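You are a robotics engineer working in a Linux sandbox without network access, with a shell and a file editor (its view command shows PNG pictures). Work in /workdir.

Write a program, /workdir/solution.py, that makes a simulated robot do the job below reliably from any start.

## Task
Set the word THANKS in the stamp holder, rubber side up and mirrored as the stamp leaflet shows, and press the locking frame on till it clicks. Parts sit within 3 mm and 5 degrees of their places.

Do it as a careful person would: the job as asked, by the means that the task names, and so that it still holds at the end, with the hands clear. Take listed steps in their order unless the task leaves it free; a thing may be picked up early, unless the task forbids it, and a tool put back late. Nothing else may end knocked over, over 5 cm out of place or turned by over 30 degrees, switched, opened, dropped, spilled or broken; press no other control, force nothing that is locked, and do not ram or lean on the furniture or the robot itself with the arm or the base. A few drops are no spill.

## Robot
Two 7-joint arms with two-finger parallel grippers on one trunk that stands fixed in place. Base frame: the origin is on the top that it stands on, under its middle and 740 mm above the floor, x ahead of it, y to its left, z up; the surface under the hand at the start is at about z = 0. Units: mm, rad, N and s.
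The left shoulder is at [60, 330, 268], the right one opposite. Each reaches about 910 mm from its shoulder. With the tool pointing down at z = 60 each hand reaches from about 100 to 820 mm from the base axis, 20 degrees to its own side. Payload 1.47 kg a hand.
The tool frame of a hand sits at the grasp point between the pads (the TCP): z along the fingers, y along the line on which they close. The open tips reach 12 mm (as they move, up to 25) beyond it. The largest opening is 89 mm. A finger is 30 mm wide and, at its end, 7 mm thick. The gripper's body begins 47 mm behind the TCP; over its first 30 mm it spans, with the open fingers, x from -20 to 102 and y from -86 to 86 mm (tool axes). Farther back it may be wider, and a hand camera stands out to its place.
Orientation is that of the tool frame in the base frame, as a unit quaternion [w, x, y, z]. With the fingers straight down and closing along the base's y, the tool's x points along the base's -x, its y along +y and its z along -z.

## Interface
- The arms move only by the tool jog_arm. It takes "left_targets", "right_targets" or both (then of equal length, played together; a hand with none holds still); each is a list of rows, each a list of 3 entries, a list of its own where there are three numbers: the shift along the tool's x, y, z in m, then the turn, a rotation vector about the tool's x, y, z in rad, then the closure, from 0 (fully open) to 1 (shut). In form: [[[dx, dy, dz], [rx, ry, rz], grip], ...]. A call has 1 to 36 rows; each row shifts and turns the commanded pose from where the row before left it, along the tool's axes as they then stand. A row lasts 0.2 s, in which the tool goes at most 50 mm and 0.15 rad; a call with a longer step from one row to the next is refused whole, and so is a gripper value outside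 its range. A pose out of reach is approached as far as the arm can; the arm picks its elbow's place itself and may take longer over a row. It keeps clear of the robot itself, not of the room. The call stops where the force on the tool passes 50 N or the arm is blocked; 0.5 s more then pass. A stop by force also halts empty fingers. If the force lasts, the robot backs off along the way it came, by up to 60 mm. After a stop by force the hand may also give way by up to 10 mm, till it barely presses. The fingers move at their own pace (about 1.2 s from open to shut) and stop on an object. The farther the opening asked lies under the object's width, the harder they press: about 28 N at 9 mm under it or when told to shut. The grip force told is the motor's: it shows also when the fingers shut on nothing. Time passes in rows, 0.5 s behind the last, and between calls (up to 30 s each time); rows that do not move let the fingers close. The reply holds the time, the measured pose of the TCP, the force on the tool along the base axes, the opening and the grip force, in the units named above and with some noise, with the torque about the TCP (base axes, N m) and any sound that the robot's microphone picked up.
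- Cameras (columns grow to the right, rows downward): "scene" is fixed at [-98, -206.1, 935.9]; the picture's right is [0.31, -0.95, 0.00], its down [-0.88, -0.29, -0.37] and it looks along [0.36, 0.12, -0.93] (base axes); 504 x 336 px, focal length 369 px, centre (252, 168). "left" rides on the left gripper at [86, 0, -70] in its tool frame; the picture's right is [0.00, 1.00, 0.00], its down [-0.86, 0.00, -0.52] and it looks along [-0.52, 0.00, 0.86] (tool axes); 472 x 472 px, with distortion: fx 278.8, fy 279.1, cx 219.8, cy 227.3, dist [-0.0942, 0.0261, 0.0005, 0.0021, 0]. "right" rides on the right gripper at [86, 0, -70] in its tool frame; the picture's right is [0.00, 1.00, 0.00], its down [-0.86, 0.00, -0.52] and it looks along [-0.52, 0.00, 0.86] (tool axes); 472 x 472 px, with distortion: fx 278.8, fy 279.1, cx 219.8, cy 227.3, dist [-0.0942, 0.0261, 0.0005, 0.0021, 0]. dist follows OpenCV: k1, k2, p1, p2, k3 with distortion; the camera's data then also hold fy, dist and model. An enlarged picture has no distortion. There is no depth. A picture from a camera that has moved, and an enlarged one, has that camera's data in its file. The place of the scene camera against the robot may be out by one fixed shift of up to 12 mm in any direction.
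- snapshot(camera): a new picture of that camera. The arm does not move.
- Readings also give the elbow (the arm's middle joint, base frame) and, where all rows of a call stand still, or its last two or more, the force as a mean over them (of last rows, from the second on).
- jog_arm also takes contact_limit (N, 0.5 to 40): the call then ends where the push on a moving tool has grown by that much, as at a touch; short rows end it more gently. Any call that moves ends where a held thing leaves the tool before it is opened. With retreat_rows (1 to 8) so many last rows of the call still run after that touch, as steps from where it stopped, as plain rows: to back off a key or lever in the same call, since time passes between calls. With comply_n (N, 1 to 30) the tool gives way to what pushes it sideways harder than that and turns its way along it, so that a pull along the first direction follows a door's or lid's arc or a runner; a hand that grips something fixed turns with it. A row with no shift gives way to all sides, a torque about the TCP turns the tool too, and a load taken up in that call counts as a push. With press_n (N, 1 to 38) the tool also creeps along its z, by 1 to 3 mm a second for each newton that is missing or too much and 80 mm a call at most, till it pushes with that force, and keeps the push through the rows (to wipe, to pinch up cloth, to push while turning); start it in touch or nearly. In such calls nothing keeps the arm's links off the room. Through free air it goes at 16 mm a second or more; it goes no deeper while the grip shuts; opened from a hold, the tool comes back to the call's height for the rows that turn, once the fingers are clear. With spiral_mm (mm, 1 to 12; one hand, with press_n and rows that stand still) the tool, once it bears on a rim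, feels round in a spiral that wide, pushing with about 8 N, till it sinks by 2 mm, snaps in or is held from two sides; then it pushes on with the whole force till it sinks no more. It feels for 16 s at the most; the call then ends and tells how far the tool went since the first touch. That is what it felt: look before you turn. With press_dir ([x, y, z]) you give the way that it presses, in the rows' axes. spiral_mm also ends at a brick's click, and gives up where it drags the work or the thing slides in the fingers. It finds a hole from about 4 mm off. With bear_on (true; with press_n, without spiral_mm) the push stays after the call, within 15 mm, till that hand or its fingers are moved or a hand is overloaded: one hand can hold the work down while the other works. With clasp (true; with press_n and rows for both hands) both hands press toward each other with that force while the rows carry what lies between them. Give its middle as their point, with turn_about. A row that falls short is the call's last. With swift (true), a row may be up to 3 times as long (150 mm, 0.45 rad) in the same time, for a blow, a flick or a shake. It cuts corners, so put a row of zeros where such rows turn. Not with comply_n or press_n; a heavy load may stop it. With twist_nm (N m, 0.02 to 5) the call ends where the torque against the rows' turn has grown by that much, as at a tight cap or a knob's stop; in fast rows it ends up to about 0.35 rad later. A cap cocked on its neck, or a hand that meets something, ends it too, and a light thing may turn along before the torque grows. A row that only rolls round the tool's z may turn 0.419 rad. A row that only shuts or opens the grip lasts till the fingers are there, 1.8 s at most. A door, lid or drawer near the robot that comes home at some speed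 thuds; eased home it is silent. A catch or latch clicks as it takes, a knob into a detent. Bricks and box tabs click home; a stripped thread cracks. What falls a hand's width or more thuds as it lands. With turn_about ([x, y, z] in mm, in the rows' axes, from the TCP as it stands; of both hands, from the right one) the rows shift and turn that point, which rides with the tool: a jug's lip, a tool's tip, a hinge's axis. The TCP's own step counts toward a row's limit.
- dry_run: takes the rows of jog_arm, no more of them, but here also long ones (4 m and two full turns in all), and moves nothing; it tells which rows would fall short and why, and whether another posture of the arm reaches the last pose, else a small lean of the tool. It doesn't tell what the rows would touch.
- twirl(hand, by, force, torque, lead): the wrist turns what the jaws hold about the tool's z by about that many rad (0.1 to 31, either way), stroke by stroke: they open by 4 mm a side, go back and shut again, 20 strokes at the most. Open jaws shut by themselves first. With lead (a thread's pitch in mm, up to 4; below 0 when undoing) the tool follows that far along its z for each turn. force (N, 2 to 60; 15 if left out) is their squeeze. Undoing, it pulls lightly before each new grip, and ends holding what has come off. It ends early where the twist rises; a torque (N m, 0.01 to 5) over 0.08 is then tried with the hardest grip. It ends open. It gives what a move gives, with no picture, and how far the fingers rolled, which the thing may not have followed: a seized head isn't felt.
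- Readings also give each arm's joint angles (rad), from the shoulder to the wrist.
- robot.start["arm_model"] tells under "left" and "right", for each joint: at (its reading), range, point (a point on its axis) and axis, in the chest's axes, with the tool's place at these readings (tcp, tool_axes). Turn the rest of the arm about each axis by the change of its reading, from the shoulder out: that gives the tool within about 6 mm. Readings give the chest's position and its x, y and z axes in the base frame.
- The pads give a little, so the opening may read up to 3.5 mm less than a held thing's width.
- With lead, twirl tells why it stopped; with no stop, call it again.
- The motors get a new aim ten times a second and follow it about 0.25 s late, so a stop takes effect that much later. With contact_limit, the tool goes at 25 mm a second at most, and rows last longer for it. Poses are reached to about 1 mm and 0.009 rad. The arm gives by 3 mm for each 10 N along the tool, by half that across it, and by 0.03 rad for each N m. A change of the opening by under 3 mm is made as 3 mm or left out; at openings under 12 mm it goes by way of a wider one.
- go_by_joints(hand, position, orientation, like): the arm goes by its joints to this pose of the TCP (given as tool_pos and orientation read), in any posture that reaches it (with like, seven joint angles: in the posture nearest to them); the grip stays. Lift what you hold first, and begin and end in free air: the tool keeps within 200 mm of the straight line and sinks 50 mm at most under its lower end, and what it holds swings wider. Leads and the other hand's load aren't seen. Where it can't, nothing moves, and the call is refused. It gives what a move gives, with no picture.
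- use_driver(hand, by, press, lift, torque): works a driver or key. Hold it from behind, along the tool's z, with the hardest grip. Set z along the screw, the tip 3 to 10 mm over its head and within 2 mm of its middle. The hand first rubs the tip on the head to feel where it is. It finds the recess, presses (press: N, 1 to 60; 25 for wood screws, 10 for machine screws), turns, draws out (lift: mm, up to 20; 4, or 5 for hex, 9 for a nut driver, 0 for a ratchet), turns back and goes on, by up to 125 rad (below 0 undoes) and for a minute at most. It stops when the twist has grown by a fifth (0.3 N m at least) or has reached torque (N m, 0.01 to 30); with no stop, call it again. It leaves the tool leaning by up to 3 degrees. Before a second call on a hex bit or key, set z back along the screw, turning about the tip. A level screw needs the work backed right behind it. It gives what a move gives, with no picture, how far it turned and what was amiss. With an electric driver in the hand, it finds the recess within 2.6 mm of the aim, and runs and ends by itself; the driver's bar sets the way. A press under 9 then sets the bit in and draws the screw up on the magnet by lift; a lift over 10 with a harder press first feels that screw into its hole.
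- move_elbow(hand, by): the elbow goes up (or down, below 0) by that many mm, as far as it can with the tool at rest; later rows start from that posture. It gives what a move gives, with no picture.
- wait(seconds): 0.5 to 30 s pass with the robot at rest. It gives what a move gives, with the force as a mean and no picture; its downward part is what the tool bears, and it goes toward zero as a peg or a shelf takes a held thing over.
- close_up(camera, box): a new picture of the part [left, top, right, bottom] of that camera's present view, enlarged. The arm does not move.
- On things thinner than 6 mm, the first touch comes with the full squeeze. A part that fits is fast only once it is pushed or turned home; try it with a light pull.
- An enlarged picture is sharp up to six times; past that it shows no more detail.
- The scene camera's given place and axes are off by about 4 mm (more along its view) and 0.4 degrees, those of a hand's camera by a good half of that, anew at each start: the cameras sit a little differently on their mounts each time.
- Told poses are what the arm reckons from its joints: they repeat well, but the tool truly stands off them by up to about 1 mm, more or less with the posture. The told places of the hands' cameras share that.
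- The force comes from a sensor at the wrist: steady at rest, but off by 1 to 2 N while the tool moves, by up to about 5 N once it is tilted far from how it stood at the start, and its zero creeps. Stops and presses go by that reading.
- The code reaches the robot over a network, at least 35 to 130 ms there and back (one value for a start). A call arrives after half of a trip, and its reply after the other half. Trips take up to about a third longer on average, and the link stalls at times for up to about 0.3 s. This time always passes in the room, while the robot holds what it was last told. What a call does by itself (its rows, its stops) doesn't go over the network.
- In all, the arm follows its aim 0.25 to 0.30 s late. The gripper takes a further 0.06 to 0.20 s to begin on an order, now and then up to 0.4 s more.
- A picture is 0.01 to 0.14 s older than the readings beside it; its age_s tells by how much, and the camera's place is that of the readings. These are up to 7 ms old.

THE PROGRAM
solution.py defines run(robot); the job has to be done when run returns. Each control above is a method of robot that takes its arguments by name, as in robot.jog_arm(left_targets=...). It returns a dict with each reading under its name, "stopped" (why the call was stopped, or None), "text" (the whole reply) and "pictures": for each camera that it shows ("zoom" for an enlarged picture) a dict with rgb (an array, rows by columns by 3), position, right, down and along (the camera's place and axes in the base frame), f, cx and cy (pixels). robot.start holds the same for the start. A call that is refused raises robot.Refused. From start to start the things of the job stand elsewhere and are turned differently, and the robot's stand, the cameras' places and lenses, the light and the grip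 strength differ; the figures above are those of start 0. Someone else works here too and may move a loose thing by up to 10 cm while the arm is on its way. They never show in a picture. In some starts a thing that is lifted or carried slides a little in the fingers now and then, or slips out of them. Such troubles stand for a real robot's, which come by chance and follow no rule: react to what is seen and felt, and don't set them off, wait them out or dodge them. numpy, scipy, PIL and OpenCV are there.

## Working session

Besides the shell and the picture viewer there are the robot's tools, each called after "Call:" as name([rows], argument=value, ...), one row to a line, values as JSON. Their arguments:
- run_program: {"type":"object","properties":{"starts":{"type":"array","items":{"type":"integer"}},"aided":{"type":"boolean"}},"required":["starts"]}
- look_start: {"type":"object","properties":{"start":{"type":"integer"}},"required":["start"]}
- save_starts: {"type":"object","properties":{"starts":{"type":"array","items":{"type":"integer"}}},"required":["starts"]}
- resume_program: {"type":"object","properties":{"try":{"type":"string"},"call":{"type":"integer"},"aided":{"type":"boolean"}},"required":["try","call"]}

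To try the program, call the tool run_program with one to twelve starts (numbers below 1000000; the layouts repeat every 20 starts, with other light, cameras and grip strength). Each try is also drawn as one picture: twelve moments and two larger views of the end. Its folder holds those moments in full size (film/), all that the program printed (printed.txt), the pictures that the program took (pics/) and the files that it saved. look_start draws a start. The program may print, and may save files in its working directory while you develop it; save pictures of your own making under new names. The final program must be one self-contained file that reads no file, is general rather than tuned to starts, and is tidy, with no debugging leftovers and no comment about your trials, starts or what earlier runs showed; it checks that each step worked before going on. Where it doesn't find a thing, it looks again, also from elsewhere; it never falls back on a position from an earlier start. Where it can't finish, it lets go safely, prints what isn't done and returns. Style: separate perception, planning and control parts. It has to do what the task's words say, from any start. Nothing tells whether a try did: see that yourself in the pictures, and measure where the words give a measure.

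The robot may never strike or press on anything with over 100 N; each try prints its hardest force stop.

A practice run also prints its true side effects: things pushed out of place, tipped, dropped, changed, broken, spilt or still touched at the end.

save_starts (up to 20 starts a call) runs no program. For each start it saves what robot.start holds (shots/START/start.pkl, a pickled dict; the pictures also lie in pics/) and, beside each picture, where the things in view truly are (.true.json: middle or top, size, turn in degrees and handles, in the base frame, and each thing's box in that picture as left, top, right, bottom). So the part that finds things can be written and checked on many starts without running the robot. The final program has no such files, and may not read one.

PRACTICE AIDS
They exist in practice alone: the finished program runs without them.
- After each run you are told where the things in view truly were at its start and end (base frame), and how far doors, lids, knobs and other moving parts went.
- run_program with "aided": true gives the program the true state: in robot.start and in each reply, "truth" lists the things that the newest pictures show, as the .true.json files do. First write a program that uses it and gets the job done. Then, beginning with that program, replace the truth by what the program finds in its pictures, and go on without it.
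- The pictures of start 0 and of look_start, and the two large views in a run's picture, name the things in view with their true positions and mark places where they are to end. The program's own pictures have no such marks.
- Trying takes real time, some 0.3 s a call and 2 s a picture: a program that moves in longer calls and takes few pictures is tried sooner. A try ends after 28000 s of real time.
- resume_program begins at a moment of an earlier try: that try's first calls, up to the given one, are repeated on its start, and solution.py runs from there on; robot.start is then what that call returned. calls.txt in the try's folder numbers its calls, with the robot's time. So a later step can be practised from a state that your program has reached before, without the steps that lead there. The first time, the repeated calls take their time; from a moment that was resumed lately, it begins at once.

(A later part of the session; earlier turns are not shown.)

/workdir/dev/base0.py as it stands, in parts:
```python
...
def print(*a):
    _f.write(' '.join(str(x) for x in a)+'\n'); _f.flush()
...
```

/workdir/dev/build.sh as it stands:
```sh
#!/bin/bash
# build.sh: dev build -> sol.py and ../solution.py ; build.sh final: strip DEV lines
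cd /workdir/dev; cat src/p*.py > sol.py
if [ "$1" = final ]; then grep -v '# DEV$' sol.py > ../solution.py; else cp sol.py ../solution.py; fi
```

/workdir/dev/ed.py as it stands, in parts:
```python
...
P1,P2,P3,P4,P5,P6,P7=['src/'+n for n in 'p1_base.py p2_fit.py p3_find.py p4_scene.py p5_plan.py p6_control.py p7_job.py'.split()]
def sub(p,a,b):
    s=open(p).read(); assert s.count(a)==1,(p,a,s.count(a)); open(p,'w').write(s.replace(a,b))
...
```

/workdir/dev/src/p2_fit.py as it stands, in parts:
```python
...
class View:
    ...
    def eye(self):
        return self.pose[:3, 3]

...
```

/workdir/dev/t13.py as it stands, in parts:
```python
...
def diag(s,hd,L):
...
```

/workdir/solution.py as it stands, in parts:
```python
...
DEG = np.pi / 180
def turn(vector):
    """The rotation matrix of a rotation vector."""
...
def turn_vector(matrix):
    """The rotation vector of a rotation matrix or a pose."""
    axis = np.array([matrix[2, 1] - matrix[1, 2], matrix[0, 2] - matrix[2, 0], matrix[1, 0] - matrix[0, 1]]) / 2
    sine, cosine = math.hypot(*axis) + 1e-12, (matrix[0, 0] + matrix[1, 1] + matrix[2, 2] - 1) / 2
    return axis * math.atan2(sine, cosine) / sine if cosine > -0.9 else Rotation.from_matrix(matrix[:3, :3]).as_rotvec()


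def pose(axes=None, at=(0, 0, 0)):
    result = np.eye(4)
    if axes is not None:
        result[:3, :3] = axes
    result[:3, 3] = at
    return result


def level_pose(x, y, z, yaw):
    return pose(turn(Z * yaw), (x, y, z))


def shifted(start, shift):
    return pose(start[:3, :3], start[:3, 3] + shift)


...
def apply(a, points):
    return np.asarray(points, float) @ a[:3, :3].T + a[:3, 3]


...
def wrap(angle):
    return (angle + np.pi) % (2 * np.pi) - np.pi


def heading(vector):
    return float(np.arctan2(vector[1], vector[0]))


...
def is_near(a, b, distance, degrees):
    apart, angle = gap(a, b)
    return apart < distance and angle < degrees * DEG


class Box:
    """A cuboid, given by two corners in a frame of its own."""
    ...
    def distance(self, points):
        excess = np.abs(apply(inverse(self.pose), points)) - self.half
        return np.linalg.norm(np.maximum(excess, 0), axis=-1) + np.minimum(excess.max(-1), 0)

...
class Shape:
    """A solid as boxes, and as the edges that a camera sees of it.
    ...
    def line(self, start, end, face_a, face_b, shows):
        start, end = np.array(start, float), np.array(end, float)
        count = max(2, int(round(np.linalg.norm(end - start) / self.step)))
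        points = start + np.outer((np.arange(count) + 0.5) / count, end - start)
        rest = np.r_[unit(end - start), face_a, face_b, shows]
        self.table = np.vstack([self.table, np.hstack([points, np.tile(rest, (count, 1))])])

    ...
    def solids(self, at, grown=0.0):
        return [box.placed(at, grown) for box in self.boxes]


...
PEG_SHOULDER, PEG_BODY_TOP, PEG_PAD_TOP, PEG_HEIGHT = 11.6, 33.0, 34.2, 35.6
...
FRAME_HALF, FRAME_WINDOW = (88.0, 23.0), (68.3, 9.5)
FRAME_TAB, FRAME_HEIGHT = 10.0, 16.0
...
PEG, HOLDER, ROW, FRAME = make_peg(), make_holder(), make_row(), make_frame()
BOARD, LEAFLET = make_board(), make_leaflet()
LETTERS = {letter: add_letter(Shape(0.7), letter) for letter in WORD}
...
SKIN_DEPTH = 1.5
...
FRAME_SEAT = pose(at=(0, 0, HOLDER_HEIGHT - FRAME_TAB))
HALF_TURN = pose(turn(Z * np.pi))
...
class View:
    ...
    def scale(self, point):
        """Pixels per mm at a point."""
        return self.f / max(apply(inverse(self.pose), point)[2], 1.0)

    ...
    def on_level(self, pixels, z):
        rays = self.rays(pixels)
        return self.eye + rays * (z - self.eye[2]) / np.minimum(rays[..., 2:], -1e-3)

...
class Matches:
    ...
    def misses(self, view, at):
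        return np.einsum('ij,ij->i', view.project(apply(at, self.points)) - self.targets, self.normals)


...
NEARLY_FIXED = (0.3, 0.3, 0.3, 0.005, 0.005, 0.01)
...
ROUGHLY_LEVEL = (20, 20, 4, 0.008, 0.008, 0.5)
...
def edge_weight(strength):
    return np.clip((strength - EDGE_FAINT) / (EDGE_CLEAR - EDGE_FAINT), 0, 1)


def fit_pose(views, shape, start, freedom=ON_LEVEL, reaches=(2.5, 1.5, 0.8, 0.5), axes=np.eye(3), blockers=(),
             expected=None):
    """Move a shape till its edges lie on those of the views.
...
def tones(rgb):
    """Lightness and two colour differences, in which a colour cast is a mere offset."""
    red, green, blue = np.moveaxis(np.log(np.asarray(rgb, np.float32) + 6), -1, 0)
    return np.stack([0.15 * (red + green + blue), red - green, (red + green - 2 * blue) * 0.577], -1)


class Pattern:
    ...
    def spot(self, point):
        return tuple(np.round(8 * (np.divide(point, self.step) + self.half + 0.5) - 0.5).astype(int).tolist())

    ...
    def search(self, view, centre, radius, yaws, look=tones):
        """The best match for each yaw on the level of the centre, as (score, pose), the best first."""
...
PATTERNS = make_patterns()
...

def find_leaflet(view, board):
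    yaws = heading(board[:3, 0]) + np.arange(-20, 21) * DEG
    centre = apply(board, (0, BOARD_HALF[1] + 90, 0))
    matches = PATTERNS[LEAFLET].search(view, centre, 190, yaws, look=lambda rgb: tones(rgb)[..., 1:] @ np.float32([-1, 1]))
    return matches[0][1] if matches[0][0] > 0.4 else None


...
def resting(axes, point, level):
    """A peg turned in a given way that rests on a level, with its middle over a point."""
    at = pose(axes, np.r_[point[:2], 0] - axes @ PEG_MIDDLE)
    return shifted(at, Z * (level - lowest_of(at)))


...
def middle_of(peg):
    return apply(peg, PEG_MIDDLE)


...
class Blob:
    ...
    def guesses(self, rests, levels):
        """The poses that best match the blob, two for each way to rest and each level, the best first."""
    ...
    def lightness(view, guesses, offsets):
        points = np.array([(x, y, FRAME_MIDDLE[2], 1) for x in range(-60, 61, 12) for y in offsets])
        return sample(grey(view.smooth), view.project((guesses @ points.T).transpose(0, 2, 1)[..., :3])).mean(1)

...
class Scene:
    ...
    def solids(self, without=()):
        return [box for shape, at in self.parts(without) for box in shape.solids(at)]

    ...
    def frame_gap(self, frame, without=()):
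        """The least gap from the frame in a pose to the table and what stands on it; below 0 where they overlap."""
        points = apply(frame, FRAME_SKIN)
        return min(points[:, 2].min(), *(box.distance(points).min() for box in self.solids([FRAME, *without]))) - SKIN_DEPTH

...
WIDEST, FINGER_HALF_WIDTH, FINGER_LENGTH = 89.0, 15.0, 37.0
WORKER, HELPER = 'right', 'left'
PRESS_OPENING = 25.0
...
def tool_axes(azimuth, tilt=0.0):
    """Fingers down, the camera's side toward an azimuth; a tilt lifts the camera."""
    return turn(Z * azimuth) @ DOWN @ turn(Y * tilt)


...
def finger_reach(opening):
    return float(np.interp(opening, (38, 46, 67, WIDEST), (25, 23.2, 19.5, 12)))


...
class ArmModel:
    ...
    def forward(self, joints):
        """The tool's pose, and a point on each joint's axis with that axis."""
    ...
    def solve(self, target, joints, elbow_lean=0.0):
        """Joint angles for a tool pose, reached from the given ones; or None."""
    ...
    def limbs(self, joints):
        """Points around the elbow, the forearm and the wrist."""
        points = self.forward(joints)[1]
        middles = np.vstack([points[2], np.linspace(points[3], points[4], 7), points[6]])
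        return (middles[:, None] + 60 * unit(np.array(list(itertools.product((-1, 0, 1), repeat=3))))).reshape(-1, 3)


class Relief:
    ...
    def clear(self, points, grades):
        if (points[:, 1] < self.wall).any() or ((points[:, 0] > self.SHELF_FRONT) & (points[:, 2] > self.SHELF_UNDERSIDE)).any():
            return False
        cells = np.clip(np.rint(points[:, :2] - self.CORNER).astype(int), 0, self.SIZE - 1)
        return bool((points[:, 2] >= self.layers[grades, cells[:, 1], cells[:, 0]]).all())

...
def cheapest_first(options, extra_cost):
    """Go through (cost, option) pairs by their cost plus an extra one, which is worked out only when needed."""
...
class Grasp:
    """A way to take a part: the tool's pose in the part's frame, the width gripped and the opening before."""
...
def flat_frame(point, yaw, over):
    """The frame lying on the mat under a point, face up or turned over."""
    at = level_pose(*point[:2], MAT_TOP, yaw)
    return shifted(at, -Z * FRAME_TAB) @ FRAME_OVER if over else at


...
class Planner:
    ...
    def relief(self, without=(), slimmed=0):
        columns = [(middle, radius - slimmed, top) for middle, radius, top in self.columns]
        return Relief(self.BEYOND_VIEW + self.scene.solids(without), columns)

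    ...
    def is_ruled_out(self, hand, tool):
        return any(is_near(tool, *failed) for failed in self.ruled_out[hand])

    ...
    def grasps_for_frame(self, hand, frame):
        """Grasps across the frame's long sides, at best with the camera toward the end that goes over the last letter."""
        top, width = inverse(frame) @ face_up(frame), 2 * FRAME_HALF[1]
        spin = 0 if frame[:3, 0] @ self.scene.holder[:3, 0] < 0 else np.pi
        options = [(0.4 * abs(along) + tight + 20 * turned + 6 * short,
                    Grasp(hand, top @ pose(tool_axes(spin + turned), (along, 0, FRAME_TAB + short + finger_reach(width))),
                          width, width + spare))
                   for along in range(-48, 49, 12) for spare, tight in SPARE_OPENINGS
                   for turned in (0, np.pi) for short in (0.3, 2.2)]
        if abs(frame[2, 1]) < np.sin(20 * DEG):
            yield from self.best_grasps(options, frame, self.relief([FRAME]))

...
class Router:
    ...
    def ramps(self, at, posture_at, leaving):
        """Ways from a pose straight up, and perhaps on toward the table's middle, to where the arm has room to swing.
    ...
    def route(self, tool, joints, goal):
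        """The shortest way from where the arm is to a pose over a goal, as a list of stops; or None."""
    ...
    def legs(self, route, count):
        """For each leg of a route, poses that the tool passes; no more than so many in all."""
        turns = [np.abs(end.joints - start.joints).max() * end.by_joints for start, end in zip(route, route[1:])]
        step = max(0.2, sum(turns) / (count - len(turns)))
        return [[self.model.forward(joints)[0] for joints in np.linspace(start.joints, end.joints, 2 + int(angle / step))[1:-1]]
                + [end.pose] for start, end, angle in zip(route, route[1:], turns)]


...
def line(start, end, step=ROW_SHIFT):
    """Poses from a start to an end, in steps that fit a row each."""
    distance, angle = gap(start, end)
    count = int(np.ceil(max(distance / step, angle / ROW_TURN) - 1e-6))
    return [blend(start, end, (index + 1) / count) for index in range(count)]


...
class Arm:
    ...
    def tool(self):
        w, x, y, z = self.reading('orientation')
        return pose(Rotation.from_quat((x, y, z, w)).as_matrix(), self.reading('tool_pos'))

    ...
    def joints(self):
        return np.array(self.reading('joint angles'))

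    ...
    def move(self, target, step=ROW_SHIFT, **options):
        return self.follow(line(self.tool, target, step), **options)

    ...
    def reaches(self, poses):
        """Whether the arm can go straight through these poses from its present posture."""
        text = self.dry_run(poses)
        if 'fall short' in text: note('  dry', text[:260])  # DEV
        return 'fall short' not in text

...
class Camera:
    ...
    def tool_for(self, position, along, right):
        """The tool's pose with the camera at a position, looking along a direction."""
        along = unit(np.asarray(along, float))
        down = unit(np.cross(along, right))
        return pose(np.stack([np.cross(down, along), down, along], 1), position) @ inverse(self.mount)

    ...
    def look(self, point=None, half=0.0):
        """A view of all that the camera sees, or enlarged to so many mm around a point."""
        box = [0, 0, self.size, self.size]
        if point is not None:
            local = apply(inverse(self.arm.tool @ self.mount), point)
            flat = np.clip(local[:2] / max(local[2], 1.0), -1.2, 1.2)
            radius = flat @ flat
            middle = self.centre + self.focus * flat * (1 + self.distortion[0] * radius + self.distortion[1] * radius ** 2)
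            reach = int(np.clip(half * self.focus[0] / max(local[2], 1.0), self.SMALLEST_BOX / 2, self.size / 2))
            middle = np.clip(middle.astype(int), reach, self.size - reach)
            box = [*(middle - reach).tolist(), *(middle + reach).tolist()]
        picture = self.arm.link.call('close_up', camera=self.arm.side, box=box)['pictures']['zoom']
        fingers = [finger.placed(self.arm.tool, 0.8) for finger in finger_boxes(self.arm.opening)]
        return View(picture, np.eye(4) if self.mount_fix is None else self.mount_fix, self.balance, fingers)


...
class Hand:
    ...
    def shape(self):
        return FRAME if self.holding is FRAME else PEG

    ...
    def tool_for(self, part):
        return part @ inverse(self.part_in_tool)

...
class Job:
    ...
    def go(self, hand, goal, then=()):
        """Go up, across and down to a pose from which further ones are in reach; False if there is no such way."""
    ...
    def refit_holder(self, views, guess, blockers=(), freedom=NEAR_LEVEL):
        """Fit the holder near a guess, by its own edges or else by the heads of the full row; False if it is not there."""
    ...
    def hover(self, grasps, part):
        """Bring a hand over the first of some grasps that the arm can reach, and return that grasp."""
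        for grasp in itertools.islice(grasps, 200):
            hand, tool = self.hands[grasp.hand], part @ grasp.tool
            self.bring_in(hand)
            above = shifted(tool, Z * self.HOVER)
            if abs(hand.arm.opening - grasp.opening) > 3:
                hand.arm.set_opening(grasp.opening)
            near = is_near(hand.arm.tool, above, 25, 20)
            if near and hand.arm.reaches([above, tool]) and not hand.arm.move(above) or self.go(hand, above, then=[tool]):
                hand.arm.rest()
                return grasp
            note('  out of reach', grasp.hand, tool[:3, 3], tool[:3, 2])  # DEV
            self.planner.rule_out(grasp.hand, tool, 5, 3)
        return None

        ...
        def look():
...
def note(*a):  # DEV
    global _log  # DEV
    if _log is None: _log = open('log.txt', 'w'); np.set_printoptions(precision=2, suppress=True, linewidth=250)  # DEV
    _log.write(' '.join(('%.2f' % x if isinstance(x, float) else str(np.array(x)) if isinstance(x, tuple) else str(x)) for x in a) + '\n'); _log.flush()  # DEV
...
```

```bash
cd /workdir/dev; ./build.sh final; wc -l ../solution.py; awk 'length>120 {print FILENAME":"FNR": "length}' src/p[1-7]*.py | wc -l; for f in src/p[1-7]*.py; do grep -v '# DEV$' $f | awk -v f=$f 'length>120 {print f": "$0}'; done; python -m pyflakes ../solution.py 2>&1 | head; python -m pylint --version 2>&1 | head -1; cat ed.py ed.sh
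```

```text
2501 ../solution.py
57
src/p1_base.py:             for side, (z, shows) in itertools.product((-1, 1), ((PEG_PAD_TOP, Shape.GROOVE), (PEG_HEIGHT, Shape.OUTLINE))):
src/p1_base.py:                 edges.line(*apply(frame, [(0, side * half, z), (length, side * half, z)]), Z, side * frame[:3, 1], shows)
src/p2_fit.py:     agree = np.concatenate([edge_weight(m.strength) * (np.abs(m.misses(view, at)) < max(1.0, shape.play * view.scale(pivot)))
src/p3_find.py:             cv2.polylines(self.fine, [np.array([self.spot(p) for p in line])], False, colour, round(8 * width / self.step))
src/p3_find.py:     matches = PATTERNS[LEAFLET].search(view, centre, 190, yaws, look=lambda rgb: tones(rgb)[..., 1:] @ np.float32([-1, 1]))
src/p3_find.py:     as_posed, turned = (fit_pose([view], LETTERS[letter], at, NEARLY_FIXED, (0.6, 0.4)).support for at in (peg, peg @ HALF_TURN))
src/p3_find.py:         guesses.append((scores.max(), resting(at[:3, :3], view.on_level(spots[scores.argmax()], middle_of(at)[2]), level)))
src/p3_find.py:             guesses += [options[0], next(option for option in options if abs(wrap(option[1] - options[0][1])) > 60 * DEG)]
src/p3_find.py:     tilts = [turn(Y * pitch * DEG) @ turn(X * roll * DEG) for pitch in (-10, -5, 0, 5, 10) for roll in range(-90, 90, 10)]
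src/p3_find.py:     """The fit of the frame, which may lie either way up or lean on something, from views from several sides; or None."""
src/p3_find.py:     contrast = sum(lightness(view, guesses, (-20, -13, 13, 20)) - lightness(view, guesses, (-30, 0, 30)) for view in views)
src/p3_find.py:         slides = itertools.product(np.arange(-6, 7, 1.5), np.arange(-3, 10, 1.5), (0, -0.1, 0.1, -0.25, 0.25, -0.45, 0.45))
src/p4_scene.py:         return min(points[:, 2].min(), *(box.distance(points).min() for box in self.solids([FRAME, *without]))) - SKIN_DEPTH
src/p5_plan.py:     return [Box((-FINGER_HALF_WIDTH, side * (opening / 2 - 2.3), -10), (FINGER_HALF_WIDTH, side * (opening / 2 + 5), 24), tool)
src/p5_plan.py:         seed[0] += self.axes[0, 2] * (heading(target[:3, 3] - self.shoulder) - heading(self.tool[:3, 3] - self.shoulder))
src/p5_plan.py:             heights, swollen = cv2.dilate(heights, cv2.getStructuringElement(cv2.MORPH_ELLIPSE, (size, size))), int(margin)
src/p5_plan.py:         if (points[:, 1] < self.wall).any() or ((points[:, 0] > self.SHELF_FRONT) & (points[:, 2] > self.SHELF_UNDERSIDE)).any():
src/p5_plan.py:         ticks = [np.arange(a + 0.5, b) if spans else [0] for spans, a, b in zip(flat, (-half[0], -half[1], low), (*half, high))]
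src/p5_plan.py:             return ((np.abs(points[:, 0] - across) < FINGER_HALF_WIDTH + margin) & (points[:, 2] < depth + margin)).sum()
src/p5_plan.py:             self.arm_costs[key] = 30 * strain if np.isfinite(strain) and relief.clear(model.limbs(joints), -1) else np.inf
src/p5_plan.py:         return (grasp for grasp in cheapest_first(options, extra_cost) if not self.is_ruled_out(grasp.hand, part @ grasp.tool))
src/p5_plan.py:         options = [(cost, level_pose(*point, yaw) @ rest) for cost, point in spots for yaw in np.arange(0, 360, 20) * DEG
src/p5_plan.py:             options = [(cost, at) for cost, at in options if not any(is_near(at, other, 40, 30) for other in self.laid_at)]
src/p5_plan.py:         """Grasps across the frame's long sides, at best with the camera toward the end that goes over the last letter."""
src/p5_plan.py:                     Grasp(hand, top @ pose(tool_axes(spin + turned), (along, 0, FRAME_TAB + short + finger_reach(width))),
src/p5_plan.py:         ends = [shifted(flat_frame(middle, yaw, frame[2, 2] < 0), turn(Z * yaw) @ (0, side * 30, 0)) for side in (-1, 1)]
src/p5_plan.py:             gaps = Box((-FRAME_HALF[0], -FRAME_HALF[1], 0), (*FRAME_HALF, 50), level_pose(*spot[:2], 0, yaw)).distance(lying)
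src/p5_plan.py:         """The poses of two hands that face each other in the air, the second one about to take the frame from the first."""
src/p5_plan.py:         return giving, giving @ pose(turn(X * np.pi), (aside, middle[1], middle[2] + finger_reach(2 * FRAME_HALF[1]) - 6))
src/p5_plan.py:     """Finds ways through the air for a hand with what it holds, but none with a leg like one that the robot declined."""
src/p5_plan.py:         self.relief.wall = min(self.relief.wall, model.limbs(joints)[:, 1].min() - 10)  # an elbow may leave from where it is
src/p5_plan.py:         starts = [(cost, [here, *ramp]) for cost, ramp in self.ramps(tool, lambda at: model.solve(at, joints, joints[2]), True)]
src/p5_plan.py:         return [[self.model.forward(joints)[0] for joints in np.linspace(start.joints, end.joints, 2 + int(angle / step))[1:-1]]
src/p6_control.py:             middle = self.centre + self.focus * flat * (1 + self.distortion[0] * radius + self.distortion[1] * radius ** 2)
src/p7_job.py:     VIEWPOINTS = [((185, -70, 470), (385, -10, 0), 0), ((200, 60, 400), (350, 140, 0), 0), ((200, -200, 400), (385, -240, 0), 0),
src/p7_job.py:         """Take a route if a dry run finds it clear; returns the index of the leg that the robot will not take, or None."""
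src/p7_job.py:             if self.go(hand, hand.camera.tool_for(position + shift, np.subtract(point, position), turn(Z * spin * DEG) @ Y)):
src/p7_job.py:                 if guess is not None and self.refit_holder([camera.look(guess[:3, 3], 110)], guess, freedom=ROUGHLY_LEVEL):
src/p7_job.py:         """Fit the holder near a guess, by its own edges or else by the heads of the full row; False if it is not there."""
src/p7_job.py:             if near and hand.arm.reaches([above, tool]) and not hand.arm.move(above) or self.go(hand, above, then=[tool]):
src/p7_job.py:         return next(((purpose, grasp) for purpose, grasps in choices if (grasp := self.hover(grasps, part))), (None, None))
src/p7_job.py:         """Bring the held part to a pose as finely as the joints allow: they move in small jumps, so go on till it fits."""
src/p7_job.py:         """Pick a letter's peg up; where it or its pocket is hemmed in, pick a neighbour up instead, to move it aside."""
src/p7_job.py:             return scene.holder @ FRAME_SEAT @ pose(tool_axes(np.pi), (0, 0, FRAME_HEIGHT + finger_reach(PRESS_OPENING)))
src/p7_job.py:         while not self.locked and self.mishaps < self.MISHAPS_IN_A_ROW and steps[len(self.scene.seated)] < self.STEPS_PER_PART:
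src/p7_job.py:         print('The word is set and the frame has clicked on.' if self.locked else 'Not done: the frame has not clicked on.')
python3.13: No module named pyflakes
python3.13: No module named pylint
import os
os.chdir('/workdir/dev')
P1,P2,P3,P4,P5,P6,P7=['src/'+n for n in 'p1_base.py p2_fit.py p3_find.py p4_scene.py p5_plan.py p6_control.py p7_job.py'.split()]
def sub(p,a,b):
    s=open(p).read(); assert s.count(a)==1,(p,a,s.count(a)); open(p,'w').write(s.replace(a,b))
def cut(p,a,b,new):
    s=open(p).read(); i=s.index(a); j=s.index(b,i) if b else len(s); open(p,'w').write(s[:i]+new+s[j:])
#!/bin/bash
# ed.sh < script : run an edit script with ed.py helpers, then build
cd /workdir/dev; { echo 'from ed import *'; cat; } > _e.py && python3 _e.py && ./build.sh
```

```bash
cd /workdir; sed -n 25,70p runs/042_start73/log.txt | cut -c1-260; grep -n -B3 -A3 "declined" runs/042_start69/log.txt | cut -c1-330 | head -70
```

```text
bar 22.00 0.79 [308.35  50.92  32.  ]
  snap 2
holder False [308.34  51.1   10.72] [ -0.02   0.19 -90.07] 1.00 464
bar 16.00 0.84 [394.44  52.66  26.  ]
  snap 3
frame [394.49  51.17  22.85] [-0. -0.  1.] 1.00 545 -0.20
  peg T [(np.float64(1.79), 0.92, 0), (np.float64(1.01), 0.51, 0)]
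  peg H [(np.float64(1.75), 0.9, 0), (np.float64(1.33), 0.65, 0)]
  peg A [(np.float64(1.83), 0.9, 90)]
  peg N [(np.float64(1.71), 0.85, 0), (np.float64(1.23), 0.55, 0)]
  peg K [(np.float64(1.67), 0.93, 0)]
  peg S [(np.float64(1.74), 0.81, 89), (np.float64(1.16), 0.47, 90)]
survey {'T': array([248., 245.,  28.]), 'H': array([ 436., -125.,   28.]), 'A': array([164., -36.,  10.]), 'N': array([250.,  71.,  28.]), 'K': array([252., -30.,  28.]), 'S': array([184., 170.,  10.])} [308.34  51.1   10.72] 0
  jog r 1 {} [259.5 -58.3 388.9] q [ 0.82 -0.44 -0.01  2.01  0.17  1.6  -2.38] F [-0.1, -0.2, -0.2] op 32.00 None 
  swing r [258.  122.9 114.5] q [ 1.14  0.23  0.02  2.11 -0.01  0.81  1.22] [-0.02  0.    0.02  0.   -0.01 -0.    0.01] None 
  jog r 4 {} [247.2 245.1 114.6] q [ 1.21  0.57  0.06  1.59 -0.04  0.99  1.33] F [-0.4, -0.4, -0.4] op 32.00 None 
  peg T [(np.float64(1.65), 0.88, 0), (np.float64(1.63), 0.86, 0), (np.float64(1.63), 0.86, 0)]
hover T insert right tip [ 1.5  0.  24.8] tool z [-0. -0. -1.] [247.46 245.61  10.  ] [0.74 0.  ] 0.88
  snap 4
  jog r 1 {} [245.7 246.1 102.8] q [ 1.21  0.58  0.06  1.6  -0.03  0.96  1.34] F [-0.1, -0.2, -0.3] op 32.00 None 
  jog r 9 {'contact_limit': 5} [246.1 245.6  59.1] q [ 1.22  0.65  0.05  1.63 -0.04  0.87  1.35] F [-0.1, -0.1, 0.0] op 32.00 None 
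  jog r 1 {} [246.1 245.5  58.9] q [ 1.22  0.65  0.05  1.63 -0.04  0.87  1.35] F [-0.2, -0.1, 0.0] op 0.00 None 
  jog r 1 {} [246.1 245.5  58.8] q [ 1.22  0.65  0.05  1.63 -0.04  0.87  1.35] F [-0.3, -0.1, -0.1] op 32.00 None 
MISHAP the fingers shut to 0.0 mm
  jog r 2 {} [245.5 245.2 105.2] q [ 1.21  0.58  0.06  1.61 -0.04  0.96  1.35] F [-0.1, -0.2, -0.4] op 32.00 None 
  jog r 1 {} [245.5 245.3 105. ] q [ 1.21  0.58  0.06  1.6  -0.04  0.96  1.35] F [-0.1, 0.3, -0.2] op 88.70 None 
  jog r 4 {} [259.  122.2 104.9] q [ 1.11  0.24  0.05  2.12 -0.02  0.78  1.24] F [-0.3, 0.0, -0.2] op 88.70 None 
  swing r [253.9 -53.8 388.5] q [ 0.85 -0.44 -0.02  2.01  0.17  1.59 -2.36] [ 0.02 -0.   -0.02  0.   -0.01 -0.    0.  ] None 
bar 22.00 0.79 [306.35  50.99  32.  ]
  snap 5
holder False [308.06  50.95  10.79] [ -0.1    0.19 -90.06] 1.00 464
bar 16.00 0.86 [394.51  50.67  26.  ]
  snap 6
frame [394.28  51.11  22.8 ] [-0. -0.  1.] 1.00 545 -0.30
  peg T [(np.float64(1.66), 0.89, 0)]
  peg H [(np.float64(1.76), 0.89, 0), (np.float64(1.32), 0.63, 0)]
  peg A [(np.float64(1.86), 0.92, 90)]
  peg N [(np.float64(1.74), 0.86, 0)]
  peg K [(np.float64(1.84), 0.97, 0)]
  peg S [(np.float64(1.75), 0.82, 89), (np.float64(1.15), 0.47, 90)]
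survey {'T': array([288., 179.,  28.]), 'H': array([ 436., -125.,   28.]), 'A': array([164., -36.,  10.]), 'N': array([250.,  71.,  28.]), 'K': array([251., -30.,  28.]), 'S': array([184., 169.,  10.])} [308.06  50.95  10.79] 0
  jog r 1 {} [253.6 -53.3 388.8] q [ 0.85 -0.44 -0.02  2.01  0.17  1.59 -2.36] F [-0.1, -0.4, -0.2] op 32.50 None 
  swing r [277.7  89.7 106.9] q [ 1.01  0.18  0.08  2.19 -0.02  0.77  1.21] [-0.08  0.    0.08 -0.01 -0.02  0.01  0.01] None 
  jog r 3 {} [287.3 179.5 106.9] q [ 1.11  0.42  0.05  1.84 -0.03  0.87  1.28] F [0.0, -0.5, -0.1] op 32.50 None 
  peg T [(np.float64(1.65), 0.91, 0), (np.float64(1.64), 0.9, 0), (np.float64(1.64), 0.9, 0)]
hover T insert right tip [ 1.5  0.  16.8] tool z [-0.  0. -1.] [288.06 179.88  10.  ] [0.69 0.  ] 0.91
192-  jog r 1 {} [276.5 156.8 105. ] q [ 1.12  0.39  0.06  1.89 -0.11  0.93 -0.85] F [-0.3, 0.3, 0.2] op 18.00 None 
193-  jog r 3 {} [273.6  77.9 105.1] q [ 1.06  0.18  0.05  2.19 -0.1   0.83 -0.91] F [-0.6, 0.4, -0.4] op 18.00 None 
194-  swing r [259.9  39.7 199.7] q [ 0.99 -0.13  0.08  2.27  0.01  1.    2.29] [-0.08 -0.    0.08  0.    0.01 -0.   -0.01] None 
195:  declined go_by_joints was refused: it found no way there; nothing moved
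196:  leg declined 3 [(False, array([276., 156.,  99.])), (False, array([276., 156., 105.])), (False, array([273.,  78., 105.])), (True, array([260.,  40., 200.])), (True, array([353., 317., 105.]))]
197-  jog r 3 {} [259.3  39.8 280.2] q [ 1.08 -0.19 -0.01  2.1   0.    1.24  2.3 ] F [0.0, 0.6, 0.4] op 18.00 None 
198:  declined go_by_joints was refused: it found no way there; nothing moved
199:  leg declined 1 [(False, array([260.,  40., 200.])), (False, array([260.,  40., 280.])), (True, array([353., 317., 105.]))]
200:  leg declined 1 [(False, array([259.,  40., 280.])), (False, array([259.,  40., 360.])), (True, array([353., 317., 105.]))]
201:  leg declined 1 [(False, array([259.,  40., 280.])), (False, array([259.,  40., 280.])), (True, array([353., 317., 210.]))]
202:  leg declined 1 [(False, array([259.,  40., 280.])), (False, array([259.,  40., 360.])), (True, array([353., 317., 210.]))]
203-  swing r [ 250.1 -140.7  220.1] q [ 0.78 -0.72  0.01  2.68  0.01  1.19  2.29] [-0.01 -0.    0.    0.    0.01  0.   -0.01] None 
204-  swing r [353.2 317.3 105. ] q [ 1.36  0.77 -0.01  1.6  -1.68  0.89  2.29] [ 0.01  0.   -0.01 -0.    0.01 -0.   -0.  ] None 
205-  jog r 1 {} [353.2 317.   88.5] q [ 1.36  0.81 -0.01  1.59 -1.71  0.88  2.33] F [-0.8, 0.2, 0.4] op 18.00 None 
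--
212-  jog r 1 {} [352.8 318.5  42.2] q [ 1.36  0.92 -0.02  1.54 -1.73  0.9   2.39] F [-0.4, 0.3, 0.3] op 28.10 None 
213-  jog r 3 {} [352.4 318.   97.8] q [ 1.35  0.79 -0.    1.59 -1.69  0.9   2.3 ] F [-0.2, 0.3, 0.6] op 28.10 None 
214-  jog r 1 {} [352.3 318.1  97.6] q [ 1.36  0.79 -0.01  1.59 -1.69  0.9   2.3 ] F [-0.6, 0.2, 0.2] op 32.00 None 
215:  leg declined 0 [(False, array([352., 318.,  98.])), (False, array([352., 318., 280.])), (True, array([361., 321., 105.]))]
216-  jog r 1 {} [352.5 317.6 104.8] q [ 1.35  0.78 -0.    1.6  -1.68  0.9   2.29] F [-0.4, 0.3, 0.2] op 32.00 None 
217-  swing r [315.3 160.3 104.8] q [ 1.09  0.41 -0.    1.86  0.    0.86 -2.4 ] [ 0.    0.   -0.   -0.    0.   -0.   -0.01] None 
218-  jog r 5 {} [361.1 320.  105.6] q [ 1.14  1.16  0.    0.58  0.    1.4  -2.35] F [-0.3, 0.3, 0.8] op 32.00 None 
```

```bash
cd /workdir/dev; cp -r src src_bak_ctx8a; ./ed.sh <<'E'
sub(P1,'''            for side, (z, shows) in itertools.product((-1, 1), ((PEG_PAD_TOP, Shape.GROOVE), (PEG_HEIGHT, Shape.OUTLINE))):
                edges.line(*apply(frame, [(0, side * half, z), (length, side * half, z)]), Z, side * frame[:3, 1], shows)
''','''            for side in (-1, 1):
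                for z, shows in ((PEG_PAD_TOP, Shape.GROOVE), (PEG_HEIGHT, Shape.OUTLINE)):
                    ends = apply(frame, [(0, side * half, z), (length, side * half, z)])
                    edges.line(*ends, Z, side * frame[:3, 1], shows)
''')
sub(P2,'''    agree = np.concatenate([edge_weight(m.strength) * (np.abs(m.misses(view, at)) < max(1.0, shape.play * view.scale(pivot)))
                            for view, m in found])
''','''    agree = np.concatenate([
        edge_weight(m.strength) * (np.abs(m.misses(view, at)) < max(1.0, shape.play * view.scale(pivot)))
        for view, m in found])
''')
sub(P3,'''            cv2.polylines(self.fine, [np.array([self.spot(p) for p in line])], False, colour, round(8 * width / self.step))
''','''            spots = np.array([self.spot(point) for point in line])
            cv2.polylines(self.fine, [spots], False, colour, round(8 * width / self.step))
''')
sub(P3,'''def find_leaflet(view, board):
''','''def warmth(rgb):
    return tones(rgb)[..., 1:] @ np.float32([-1, 1])


def find_leaflet(view, board):
''')
sub(P3,'''    matches = PATTERNS[LEAFLET].search(view, centre, 190, yaws, look=lambda rgb: tones(rgb)[..., 1:] @ np.float32([-1, 1]))
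    return matches[0][1] if matches[0][0] > 0.4 else None
''','''    score, at = PATTERNS[LEAFLET].search(view, centre, 190, yaws, look=yellowness)[0]
    return at if score > 0.4 else None
''')
sub(P3,'def warmth(rgb)','def yellowness(rgb)')
sub(P3,'''    as_posed, turned = (fit_pose([view], LETTERS[letter], at, NEARLY_FIXED, (0.6, 0.4)).support for at in (peg, peg @ HALF_TURN))
''','''    as_posed, turned = (fit_pose([view], LETTERS[letter], at, NEARLY_FIXED, (0.6, 0.4)).support
                        for at in (peg, peg @ HALF_TURN))
''')
sub(P3,'''        guesses.append((scores.max(), resting(at[:3, :3], view.on_level(spots[scores.argmax()], middle_of(at)[2]), level)))
''','''        middle = view.on_level(spots[scores.argmax()], middle_of(at)[2])
        guesses.append((scores.max(), resting(at[:3, :3], middle, level)))
''')
sub(P3,'''            guesses += [options[0], next(option for option in options if abs(wrap(option[1] - options[0][1])) > 60 * DEG)]
''','''            best = options[0]
            guesses += [best, next(option for option in options if abs(wrap(option[1] - best[1])) > 60 * DEG)]
''')
sub(P3,'''    tilts = [turn(Y * pitch * DEG) @ turn(X * roll * DEG) for pitch in (-10, -5, 0, 5, 10) for roll in range(-90, 90, 10)]
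''','''    tilts = [turn(Y * pitch * DEG) @ turn(X * roll * DEG) for pitch in range(-10, 11, 5) for roll in range(-90, 90, 10)]
''')
sub(P3,'''"""The fit of the frame, which may lie either way up or lean on something, from views from several sides; or None."""''',
'''"""The fit of the frame, which may lie either way up or lean on something, seen from several sides; or None."""''')
sub(P3,'''    contrast = sum(lightness(view, guesses, (-20, -13, 13, 20)) - lightness(view, guesses, (-30, 0, 30)) for view in views)
''','''    contrast = sum(lightness(view, guesses, (-20, -13, 13, 20)) - lightness(view, guesses, (-30, 0, 30))
                   for view in views)
''')
sub(P3,'''        slides = itertools.product(np.arange(-6, 7, 1.5), np.arange(-3, 10, 1.5), (0, -0.1, 0.1, -0.25, 0.25, -0.45, 0.45))
''','''        swings = (0, -0.1, 0.1, -0.25, 0.25, -0.45, 0.45)
        slides = itertools.product(np.arange(-6, 7, 1.5), np.arange(-3, 10, 1.5), swings)
''')
sub(P4,'''        return min(points[:, 2].min(), *(box.distance(points).min() for box in self.solids([FRAME, *without]))) - SKIN_DEPTH
''','''        gaps = [box.distance(points).min() for box in self.solids([FRAME, *without])]
        return min(points[:, 2].min(), *gaps) - SKIN_DEPTH
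''')
sub(P5,'''    return [Box((-FINGER_HALF_WIDTH, side * (opening / 2 - 2.3), -10), (FINGER_HALF_WIDTH, side * (opening / 2 + 5), 24), tool)
            for side in (-1, 1)]
''','''    half, wide = opening / 2, FINGER_HALF_WIDTH
    return [Box((-wide, side * (half - 2.3), -10), (wide, side * (half + 5), 24), tool) for side in (-1, 1)]
''')
sub(P5,'''        seed[0] += self.axes[0, 2] * (heading(target[:3, 3] - self.shoulder) - heading(self.tool[:3, 3] - self.shoulder))
''','''        swing = heading(target[:3, 3] - self.shoulder) - heading(self.tool[:3, 3] - self.shoulder)
        seed[0] += self.axes[0, 2] * swing
''')
sub(P5,'''            heights, swollen = cv2.dilate(heights, cv2.getStructuringElement(cv2.MORPH_ELLIPSE, (size, size))), int(margin)
''','''            heights = cv2.dilate(heights, cv2.getStructuringElement(cv2.MORPH_ELLIPSE, (size, size)))
            swollen = int(margin)
''')
sub(P5,'''        if (points[:, 1] < self.wall).any() or ((points[:, 0] > self.SHELF_FRONT) & (points[:, 2] > self.SHELF_UNDERSIDE)).any():
''','''        in_shelf = (points[:, 0] > self.SHELF_FRONT) & (points[:, 2] > self.SHELF_UNDERSIDE)
        if in_shelf.any() or (points[:, 1] < self.wall).any():
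''')
sub(P5,'''        ticks = [np.arange(a + 0.5, b) if spans else [0] for spans, a, b in zip(flat, (-half[0], -half[1], low), (*half, high))]
''','''        ticks = [np.arange(a + 0.5, b) if spans else [0]
                 for spans, a, b in zip(flat, (-half[0], -half[1], low), (*half, high))]
''')
sub(P5,'''            return ((np.abs(points[:, 0] - across) < FINGER_HALF_WIDTH + margin) & (points[:, 2] < depth + margin)).sum()
''','''            between = np.abs(points[:, 0] - across) < FINGER_HALF_WIDTH + margin
            return (between & (points[:, 2] < depth + margin)).sum()
''')
sub(P5,'''            self.arm_costs[key] = 30 * strain if np.isfinite(strain) and relief.clear(model.limbs(joints), -1) else np.inf
''','''            possible = np.isfinite(strain) and relief.clear(model.limbs(joints), -1)
            self.arm_costs[key] = 30 * strain if possible else np.inf
''')
sub(P5,'''        return (grasp for grasp in cheapest_first(options, extra_cost) if not self.is_ruled_out(grasp.hand, part @ grasp.tool))
''','''        return (grasp for grasp in cheapest_first(options, extra_cost)
                if not self.is_ruled_out(grasp.hand, part @ grasp.tool))
''')
sub(P5,'''        options = [(cost, level_pose(*point, yaw) @ rest) for cost, point in spots for yaw in np.arange(0, 360, 20) * DEG
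                   if grasp.hand == WORKER or point[1] > 0]
''','''        options = [(cost, level_pose(*point, yaw) @ rest) for cost, point in spots
                   for yaw in np.arange(0, 360, 20) * DEG if grasp.hand == WORKER or point[1] > 0]
''')
sub(P5,'''            options = [(cost, at) for cost, at in options if not any(is_near(at, other, 40, 30) for other in self.laid_at)]
''','''            options = [(cost, at) for cost, at in options
                       if not any(is_near(at, other, 40, 30) for other in self.laid_at)]
''')
sub(P5,'''"""Grasps across the frame's long sides, at best with the camera toward the end that goes over the last letter."""''',
'''"""Grasps across the frame's long sides, at best with the camera toward the end meant for the last letter."""''')
sub(P5,'''        options = [(0.4 * abs(along) + tight + 20 * turned + 6 * short,
                    Grasp(hand, top @ pose(tool_axes(spin + turned), (along, 0, FRAME_TAB + short + finger_reach(width))),
                          width, width + spare))
''','''        height = FRAME_TAB + finger_reach(width)
        options = [(0.4 * abs(along) + tight + 20 * turned + 6 * short,
                    Grasp(hand, top @ pose(tool_axes(spin + turned), (along, 0, height + short)), width, width + spare))
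''')
sub(P5,'''        ends = [shifted(flat_frame(middle, yaw, frame[2, 2] < 0), turn(Z * yaw) @ (0, side * 30, 0)) for side in (-1, 1)]
''','''        flat = flat_frame(middle, yaw, frame[2, 2] < 0)
        ends = [shifted(flat, turn(Z * yaw) @ (0, side * 30, 0)) for side in (-1, 1)]
''')
sub(P5,'''            gaps = Box((-FRAME_HALF[0], -FRAME_HALF[1], 0), (*FRAME_HALF, 50), level_pose(*spot[:2], 0, yaw)).distance(lying)
            return np.linalg.norm(spot - former[:3, 3]) + 10 * np.maximum(0, 60 - gaps).sum()
''','''            taken = Box((-FRAME_HALF[0], -FRAME_HALF[1], 0), (*FRAME_HALF, 50), level_pose(*spot[:2], 0, yaw))
            return np.linalg.norm(spot - former[:3, 3]) + 10 * np.maximum(0, 60 - taken.distance(lying)).sum()
''')
sub(P5,'''"""The poses of two hands that face each other in the air, the second one about to take the frame from the first."""''',
'''"""The poses of two hands that face each other in the air, the second about to take the frame from the first."""''')
sub(P5,'''        return giving, giving @ pose(turn(X * np.pi), (aside, middle[1], middle[2] + finger_reach(2 * FRAME_HALF[1]) - 6))
''','''        ahead = middle[2] + finger_reach(2 * FRAME_HALF[1]) - 6
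        return giving, giving @ pose(turn(X * np.pi), (aside, middle[1], ahead))
''')
sub(P5,'''"""Finds ways through the air for a hand with what it holds, but none with a leg like one that the robot declined."""''',
'''"""Finds ways through the air for a hand with what it holds, but none with a leg like a declined one."""''')
sub(P5,'''        self.relief.wall = min(self.relief.wall, model.limbs(joints)[:, 1].min() - 10)  # an elbow may leave from where it is
        starts = [(cost, [here, *ramp]) for cost, ramp in self.ramps(tool, lambda at: model.solve(at, joints, joints[2]), True)]
''','''        # An elbow that is near the wall already has to be able to leave from there.
        self.relief.wall = min(self.relief.wall, model.limbs(joints)[:, 1].min() - 10)
        starts = [(cost, [here, *ramp])
                  for cost, ramp in self.ramps(tool, lambda at: model.solve(at, joints, joints[2]), True)]
''')
sub(P5,'''        return [[self.model.forward(joints)[0] for joints in np.linspace(start.joints, end.joints, 2 + int(angle / step))[1:-1]]
                + [end.pose] for start, end, angle in zip(route, route[1:], turns)]
''','''        legs = []
        for start, end, angle in zip(route, route[1:], turns):
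            between = np.linspace(start.joints, end.joints, 2 + int(angle / step))[1:-1]
            legs.append([self.model.forward(joints)[0] for joints in between] + [end.pose])
        return legs
''')
sub(P6,'''            radius = flat @ flat
            middle = self.centre + self.focus * flat * (1 + self.distortion[0] * radius + self.distortion[1] * radius ** 2)
''','''            bulge = np.polyval([self.distortion[1], self.distortion[0], 1], flat @ flat)
            middle = self.centre + self.focus * flat * bulge
''')
sub(P7,'''    VIEWPOINTS = [((185, -70, 470), (385, -10, 0), 0), ((200, 60, 400), (350, 140, 0), 0), ((200, -200, 400), (385, -240, 0), 0),
                  ((280, 170, 300), (370, 300, 0), 0), ((190, 0, 360), (140, 0, 0), -60)]
''','''    VIEWPOINTS = [((185, -70, 470), (385, -10, 0), 0), ((200, 60, 400), (350, 140, 0), 0),
                  ((200, -200, 400), (385, -240, 0), 0), ((280, 170, 300), (370, 300, 0), 0),
                  ((190, 0, 360), (140, 0, 0), -60)]
    # For each of four sides from which to look at a point: azimuths and tilts to try, in degrees.
''')
sub(P7,'''"""Take a route if a dry run finds it clear; returns the index of the leg that the robot will not take, or None."""''',
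'''"""Take a route if a dry run finds it clear; returns the index of a leg that the robot declines, or None."""''')
sub(P7,'''            if self.go(hand, hand.camera.tool_for(position + shift, np.subtract(point, position), turn(Z * spin * DEG) @ Y)):
''','''            tool = hand.camera.tool_for(position + shift, np.subtract(point, position), turn(Z * spin * DEG) @ Y)
            if self.go(hand, tool):
''')
sub(P7,'''                if guess is not None and self.refit_holder([camera.look(guess[:3, 3], 110)], guess, freedom=ROUGHLY_LEVEL):
''','''                if guess is not None and self.refit_holder([camera.look(guess[:3, 3], 110)], guess, (), ROUGHLY_LEVEL):
''')
sub(P7,'''"""Fit the holder near a guess, by its own edges or else by the heads of the full row; False if it is not there."""''',
'''"""Fit the holder near a guess, by its own edges or by the heads of the full row; False if it is not there."""''')
sub(P7,'''            near = is_near(hand.arm.tool, above, 25, 20)
            if near and hand.arm.reaches([above, tool]) and not hand.arm.move(above) or self.go(hand, above, then=[tool]):
''','''            near = is_near(hand.arm.tool, above, 25, 20) and hand.arm.reaches([above, tool])
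            if near and not hand.arm.move(above) or self.go(hand, above, then=[tool]):
''')
sub(P7,'''        return next(((purpose, grasp) for purpose, grasps in choices if (grasp := self.hover(grasps, part))), (None, None))
''','''        for purpose, grasps in choices:
            if grasp := self.hover(grasps, part):
                return purpose, grasp
        return None, None
''')
sub(P7,'''"""Bring the held part to a pose as finely as the joints allow: they move in small jumps, so go on till it fits."""''',
'''"""Bring the held part to a pose, correcting till its corners lie within a tolerance that slowly widens."""''')
sub(P7,'''"""Pick a letter's peg up; where it or its pocket is hemmed in, pick a neighbour up instead, to move it aside."""''',
'''"""Pick a letter's peg up; where it or its pocket is hemmed in, pick a neighbour up to move that aside."""''')
sub(P7,'''            return scene.holder @ FRAME_SEAT @ pose(tool_axes(np.pi), (0, 0, FRAME_HEIGHT + finger_reach(PRESS_OPENING)))
''','''            height = FRAME_HEIGHT + finger_reach(PRESS_OPENING)
            return scene.holder @ FRAME_SEAT @ pose(tool_axes(np.pi), (0, 0, height))
''')
sub(P7,'''        while not self.locked and self.mishaps < self.MISHAPS_IN_A_ROW and steps[len(self.scene.seated)] < self.STEPS_PER_PART:
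''','''        while (not self.locked and self.mishaps < self.MISHAPS_IN_A_ROW
               and steps[len(self.scene.seated)] < self.STEPS_PER_PART):
''')
sub(P7,'''        print('The word is set and the frame has clicked on.' if self.locked else 'Not done: the frame has not clicked on.')
''','''        if self.locked:
            print('The word is set and the frame has clicked on.')
        else:
            print('Not done: the frame has not clicked on.')
''')
E
./build.sh final; awk 'length>120' ../solution.py
cat > t_lint.py <<'E'
import ast, re, collections, sys
src=open('/workdir/solution.py').read(); tree=ast.parse(src)
words=collections.Counter(re.findall(r'[A-Za-z_]\w*',src))
defs=set()
for n in ast.walk(tree):
    if isinstance(n,(ast.FunctionDef,ast.ClassDef)): defs.add(n.name)
    if isinstance(n,ast.Name) and isinstance(n.ctx,ast.Store): defs.add(n.id)
    if isinstance(n,ast.Attribute) and isinstance(n.ctx,ast.Store): defs.add(n.attr)
    if isinstance(n,ast.alias): defs.add(n.asname or n.name)
print('once:',[d for d in defs if words[d]==1])
loads={n.attr for n in ast.walk(tree) if isinstance(n,ast.Attribute) and isinstance(n.ctx,ast.Load)}
print('attrs never read:',{n.attr for n in ast.walk(tree) if isinstance(n,ast.Attribute) and isinstance(n.ctx,ast.Store)}-loads)
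for c in ast.walk(tree):
    if isinstance(c,ast.ClassDef):
        for n in c.body:
            if isinstance(n,ast.AnnAssign) and n.target.id not in loads: print('field unread',c.name,n.target.id)
for f in ast.walk(tree):
    if isinstance(f,ast.FunctionDef):
        st={n.id for n in ast.walk(f) if isinstance(n,ast.Name) and isinstance(n.ctx,ast.Store)}|{a.arg for a in f.args.args}|{n.name for n in ast.walk(f) if isinstance(n,ast.ExceptHandler) and n.name}
        ld={n.id for n in ast.walk(f) if isinstance(n,ast.Name) and isinstance(n.ctx,ast.Load)}
        if st-ld-{'_','self'}: print(f.name,f.lineno,st-ld-{'_','self'})
import builtins
allstore=defs|{a.arg for n in ast.walk(tree) if isinstance(n,(ast.FunctionDef,ast.Lambda)) for a in n.args.args+([n.args.kwarg] if n.args.kwarg else [])+([n.args.vararg] if n.args.vararg else [])}|set(dir(builtins))|{n.name for n in ast.walk(tree) if isinstance(n,ast.ExceptHandler)}
print('undefined:',{n.id for n in ast.walk(tree) if isinstance(n,ast.Name)}-allstore)
E
python t_lint.py; grep -n "frame_gap(" ../solution.py; grep -n "elbow_lean\|expected=" ../solution.py
```

```text
once: []
attrs never read: set()
field unread Fit spread
swing 1741 {'refusal'}
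undefined: set()
889:        return fit.support - 0.03 * min(abs(scene.frame_gap(fit.pose)), 10)
983:    def frame_gap(self, frame, without=()):
2048:        if fit.support > least_support and fit.count > 200 and abs(scene.frame_gap(fit.pose)) < 3.5:
479:             expected=None):
1068:    def solve(self, target, joints, elbow_lean=0.0):
1074:                         0.15 * (elbow_lean - joints[2])]
```

```bash
cd /workdir/dev; grep -n "spread\|expected" src/p2_fit.py src/p3_find.py; ./ed.sh <<'E'
sub(P1,'from dataclasses import dataclass, field','from dataclasses import dataclass')
sub(P2,'''    """A fitted pose, the share of the visible edge that the pictures confirm, and the fit's looseness."""
''','''    """A fitted pose, the share of its visible edge points that the pictures confirm, and the number of these points."""
''')
sub(P2,'''    spread: np.ndarray = field(default_factory=lambda: np.full(6, np.inf))
''','')
sub(P2,'''axes=np.eye(3), blockers=(),
             expected=None):''','''axes=np.eye(3), blockers=()):''')
sub(P2,'turn about the given axes from the expected pose.','turn about the given axes from its start.')
sub(P2,'''    expected = start if expected is None else expected
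''','')
sub(P2,'''    at, spread = start.copy(), np.full(6, np.inf)
''','''    at = start
''')
sub(P2,'''            drift = np.r_[axes.T @ (pivot - apply(expected, middle)),
                          axes.T @ turn_vector(at[:3, :3] @ expected[:3, :3].T)]
''','''            drift = np.r_[axes.T @ (pivot - apply(start, middle)), axes.T @ turn_vector(at[:3, :3] @ start[:3, :3].T)]
''')
sub(P2,'''        spread = np.sqrt(np.diag(np.linalg.inv(normal)))
''','')
sub(P2,'len(agree), spread)','len(agree))')
sub(P4,'def frame_gap(self, frame, without=()):','def frame_gap(self, frame):')
sub(P4,'self.solids([FRAME, *without])]','self.solids([FRAME])]')
sub(P6,'''        except Refusal as refusal:
            note('  declined', refusal)  # DEV
''','''        except Refusal:
            note('  declined go_by')  # DEV
''')
E
./build.sh final; awk 'length>120' ../solution.py; python t_lint.py; grep -n "#" ../solution.py | grep -v "====" | cut -c1-150
```

```text
src/p2_fit.py:110:    spread: np.ndarray = field(default_factory=lambda: np.full(6, np.inf))
src/p2_fit.py:127:             expected=None):
src/p2_fit.py:130:    freedom tells how far it may shift along and turn about the given axes from the expected pose.
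src/p2_fit.py:133:    expected = start if expected is None else expected
src/p2_fit.py:135:    at, spread = start.copy(), np.full(6, np.inf)
src/p2_fit.py:143:            drift = np.r_[axes.T @ (pivot - apply(expected, middle)),
src/p2_fit.py:144:                          axes.T @ turn_vector(at[:3, :3] @ expected[:3, :3].T)]
src/p2_fit.py:159:        spread = np.sqrt(np.diag(np.linalg.inv(normal)))
src/p2_fit.py:163:    return Fit(at, float(agree.mean()), len(agree), spread)
once: []
attrs never read: set()
undefined: set()
20:# Geometry
194:# The kit
196:# Each part's frame lies in the middle of its underside, z up. A peg's letter has its top
197:# toward +y. The holder's x runs along the row toward the word's first letter.
211:# Each peg's paint: its hue, the leeway in hue, and the saturations between which a pixel comes to count.
332:    half = LEAFLET_HALF_WIDTH + 80  # its ends are found only roughly
350:FRAME_OVER = pose(turn(X * np.pi), 2 * FRAME_MIDDLE)  # turns the frame over and leaves its plate in place
356:# Perception
464:# How far a fit may shift along and turn about each axis.
650:    saturation = np.hypot(a, b) * np.interp(view.smooth[..., 1], (168, 192), (1, 1.8))  # highlights are washed out
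686:SURE_PEG = 0.68  # the support from which a peg's fit leaves no doubt
994:# Planning
1002:# By how much the fingers open wider than a part, and what that costs.
1006:# The cost of a place from which a peg has to be moved once more before it gets any further.
1194:# Ways for the fingers to close on a peg, as tool axes in its frame: on its broad sides, its narrow sides or its ends.
1282:                return np.inf  # the fingers would shut on a neighbour as well
1530:    # Places in free air by which an arm may go, with y counted toward its own side.
1593:        # An elbow that is near the wall already has to be able to leave from there.
1643:# Control
1676:    WIDEST_TURN = 40 * DEG  # larger turns are made by the joints, so that the wrist is not wound up
1815:# The job
1860:    # The camera's place, the point that it looks at, and by how many degrees it is turned about the vertical.
1864:    # For each of four sides from which to look at a point: azimuths and tilts to try, in degrees.
1880:    # ---- Moving about
1935:    # ---- Looking
2091:    # ---- Taking and setting down
2198:    # ---- Fitting parts together
2245:    # ---- The steps
2450:    # ---- The whole
2534:        except Exception as error:  # whatever went wrong, the hands still have to let go and get clear
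```

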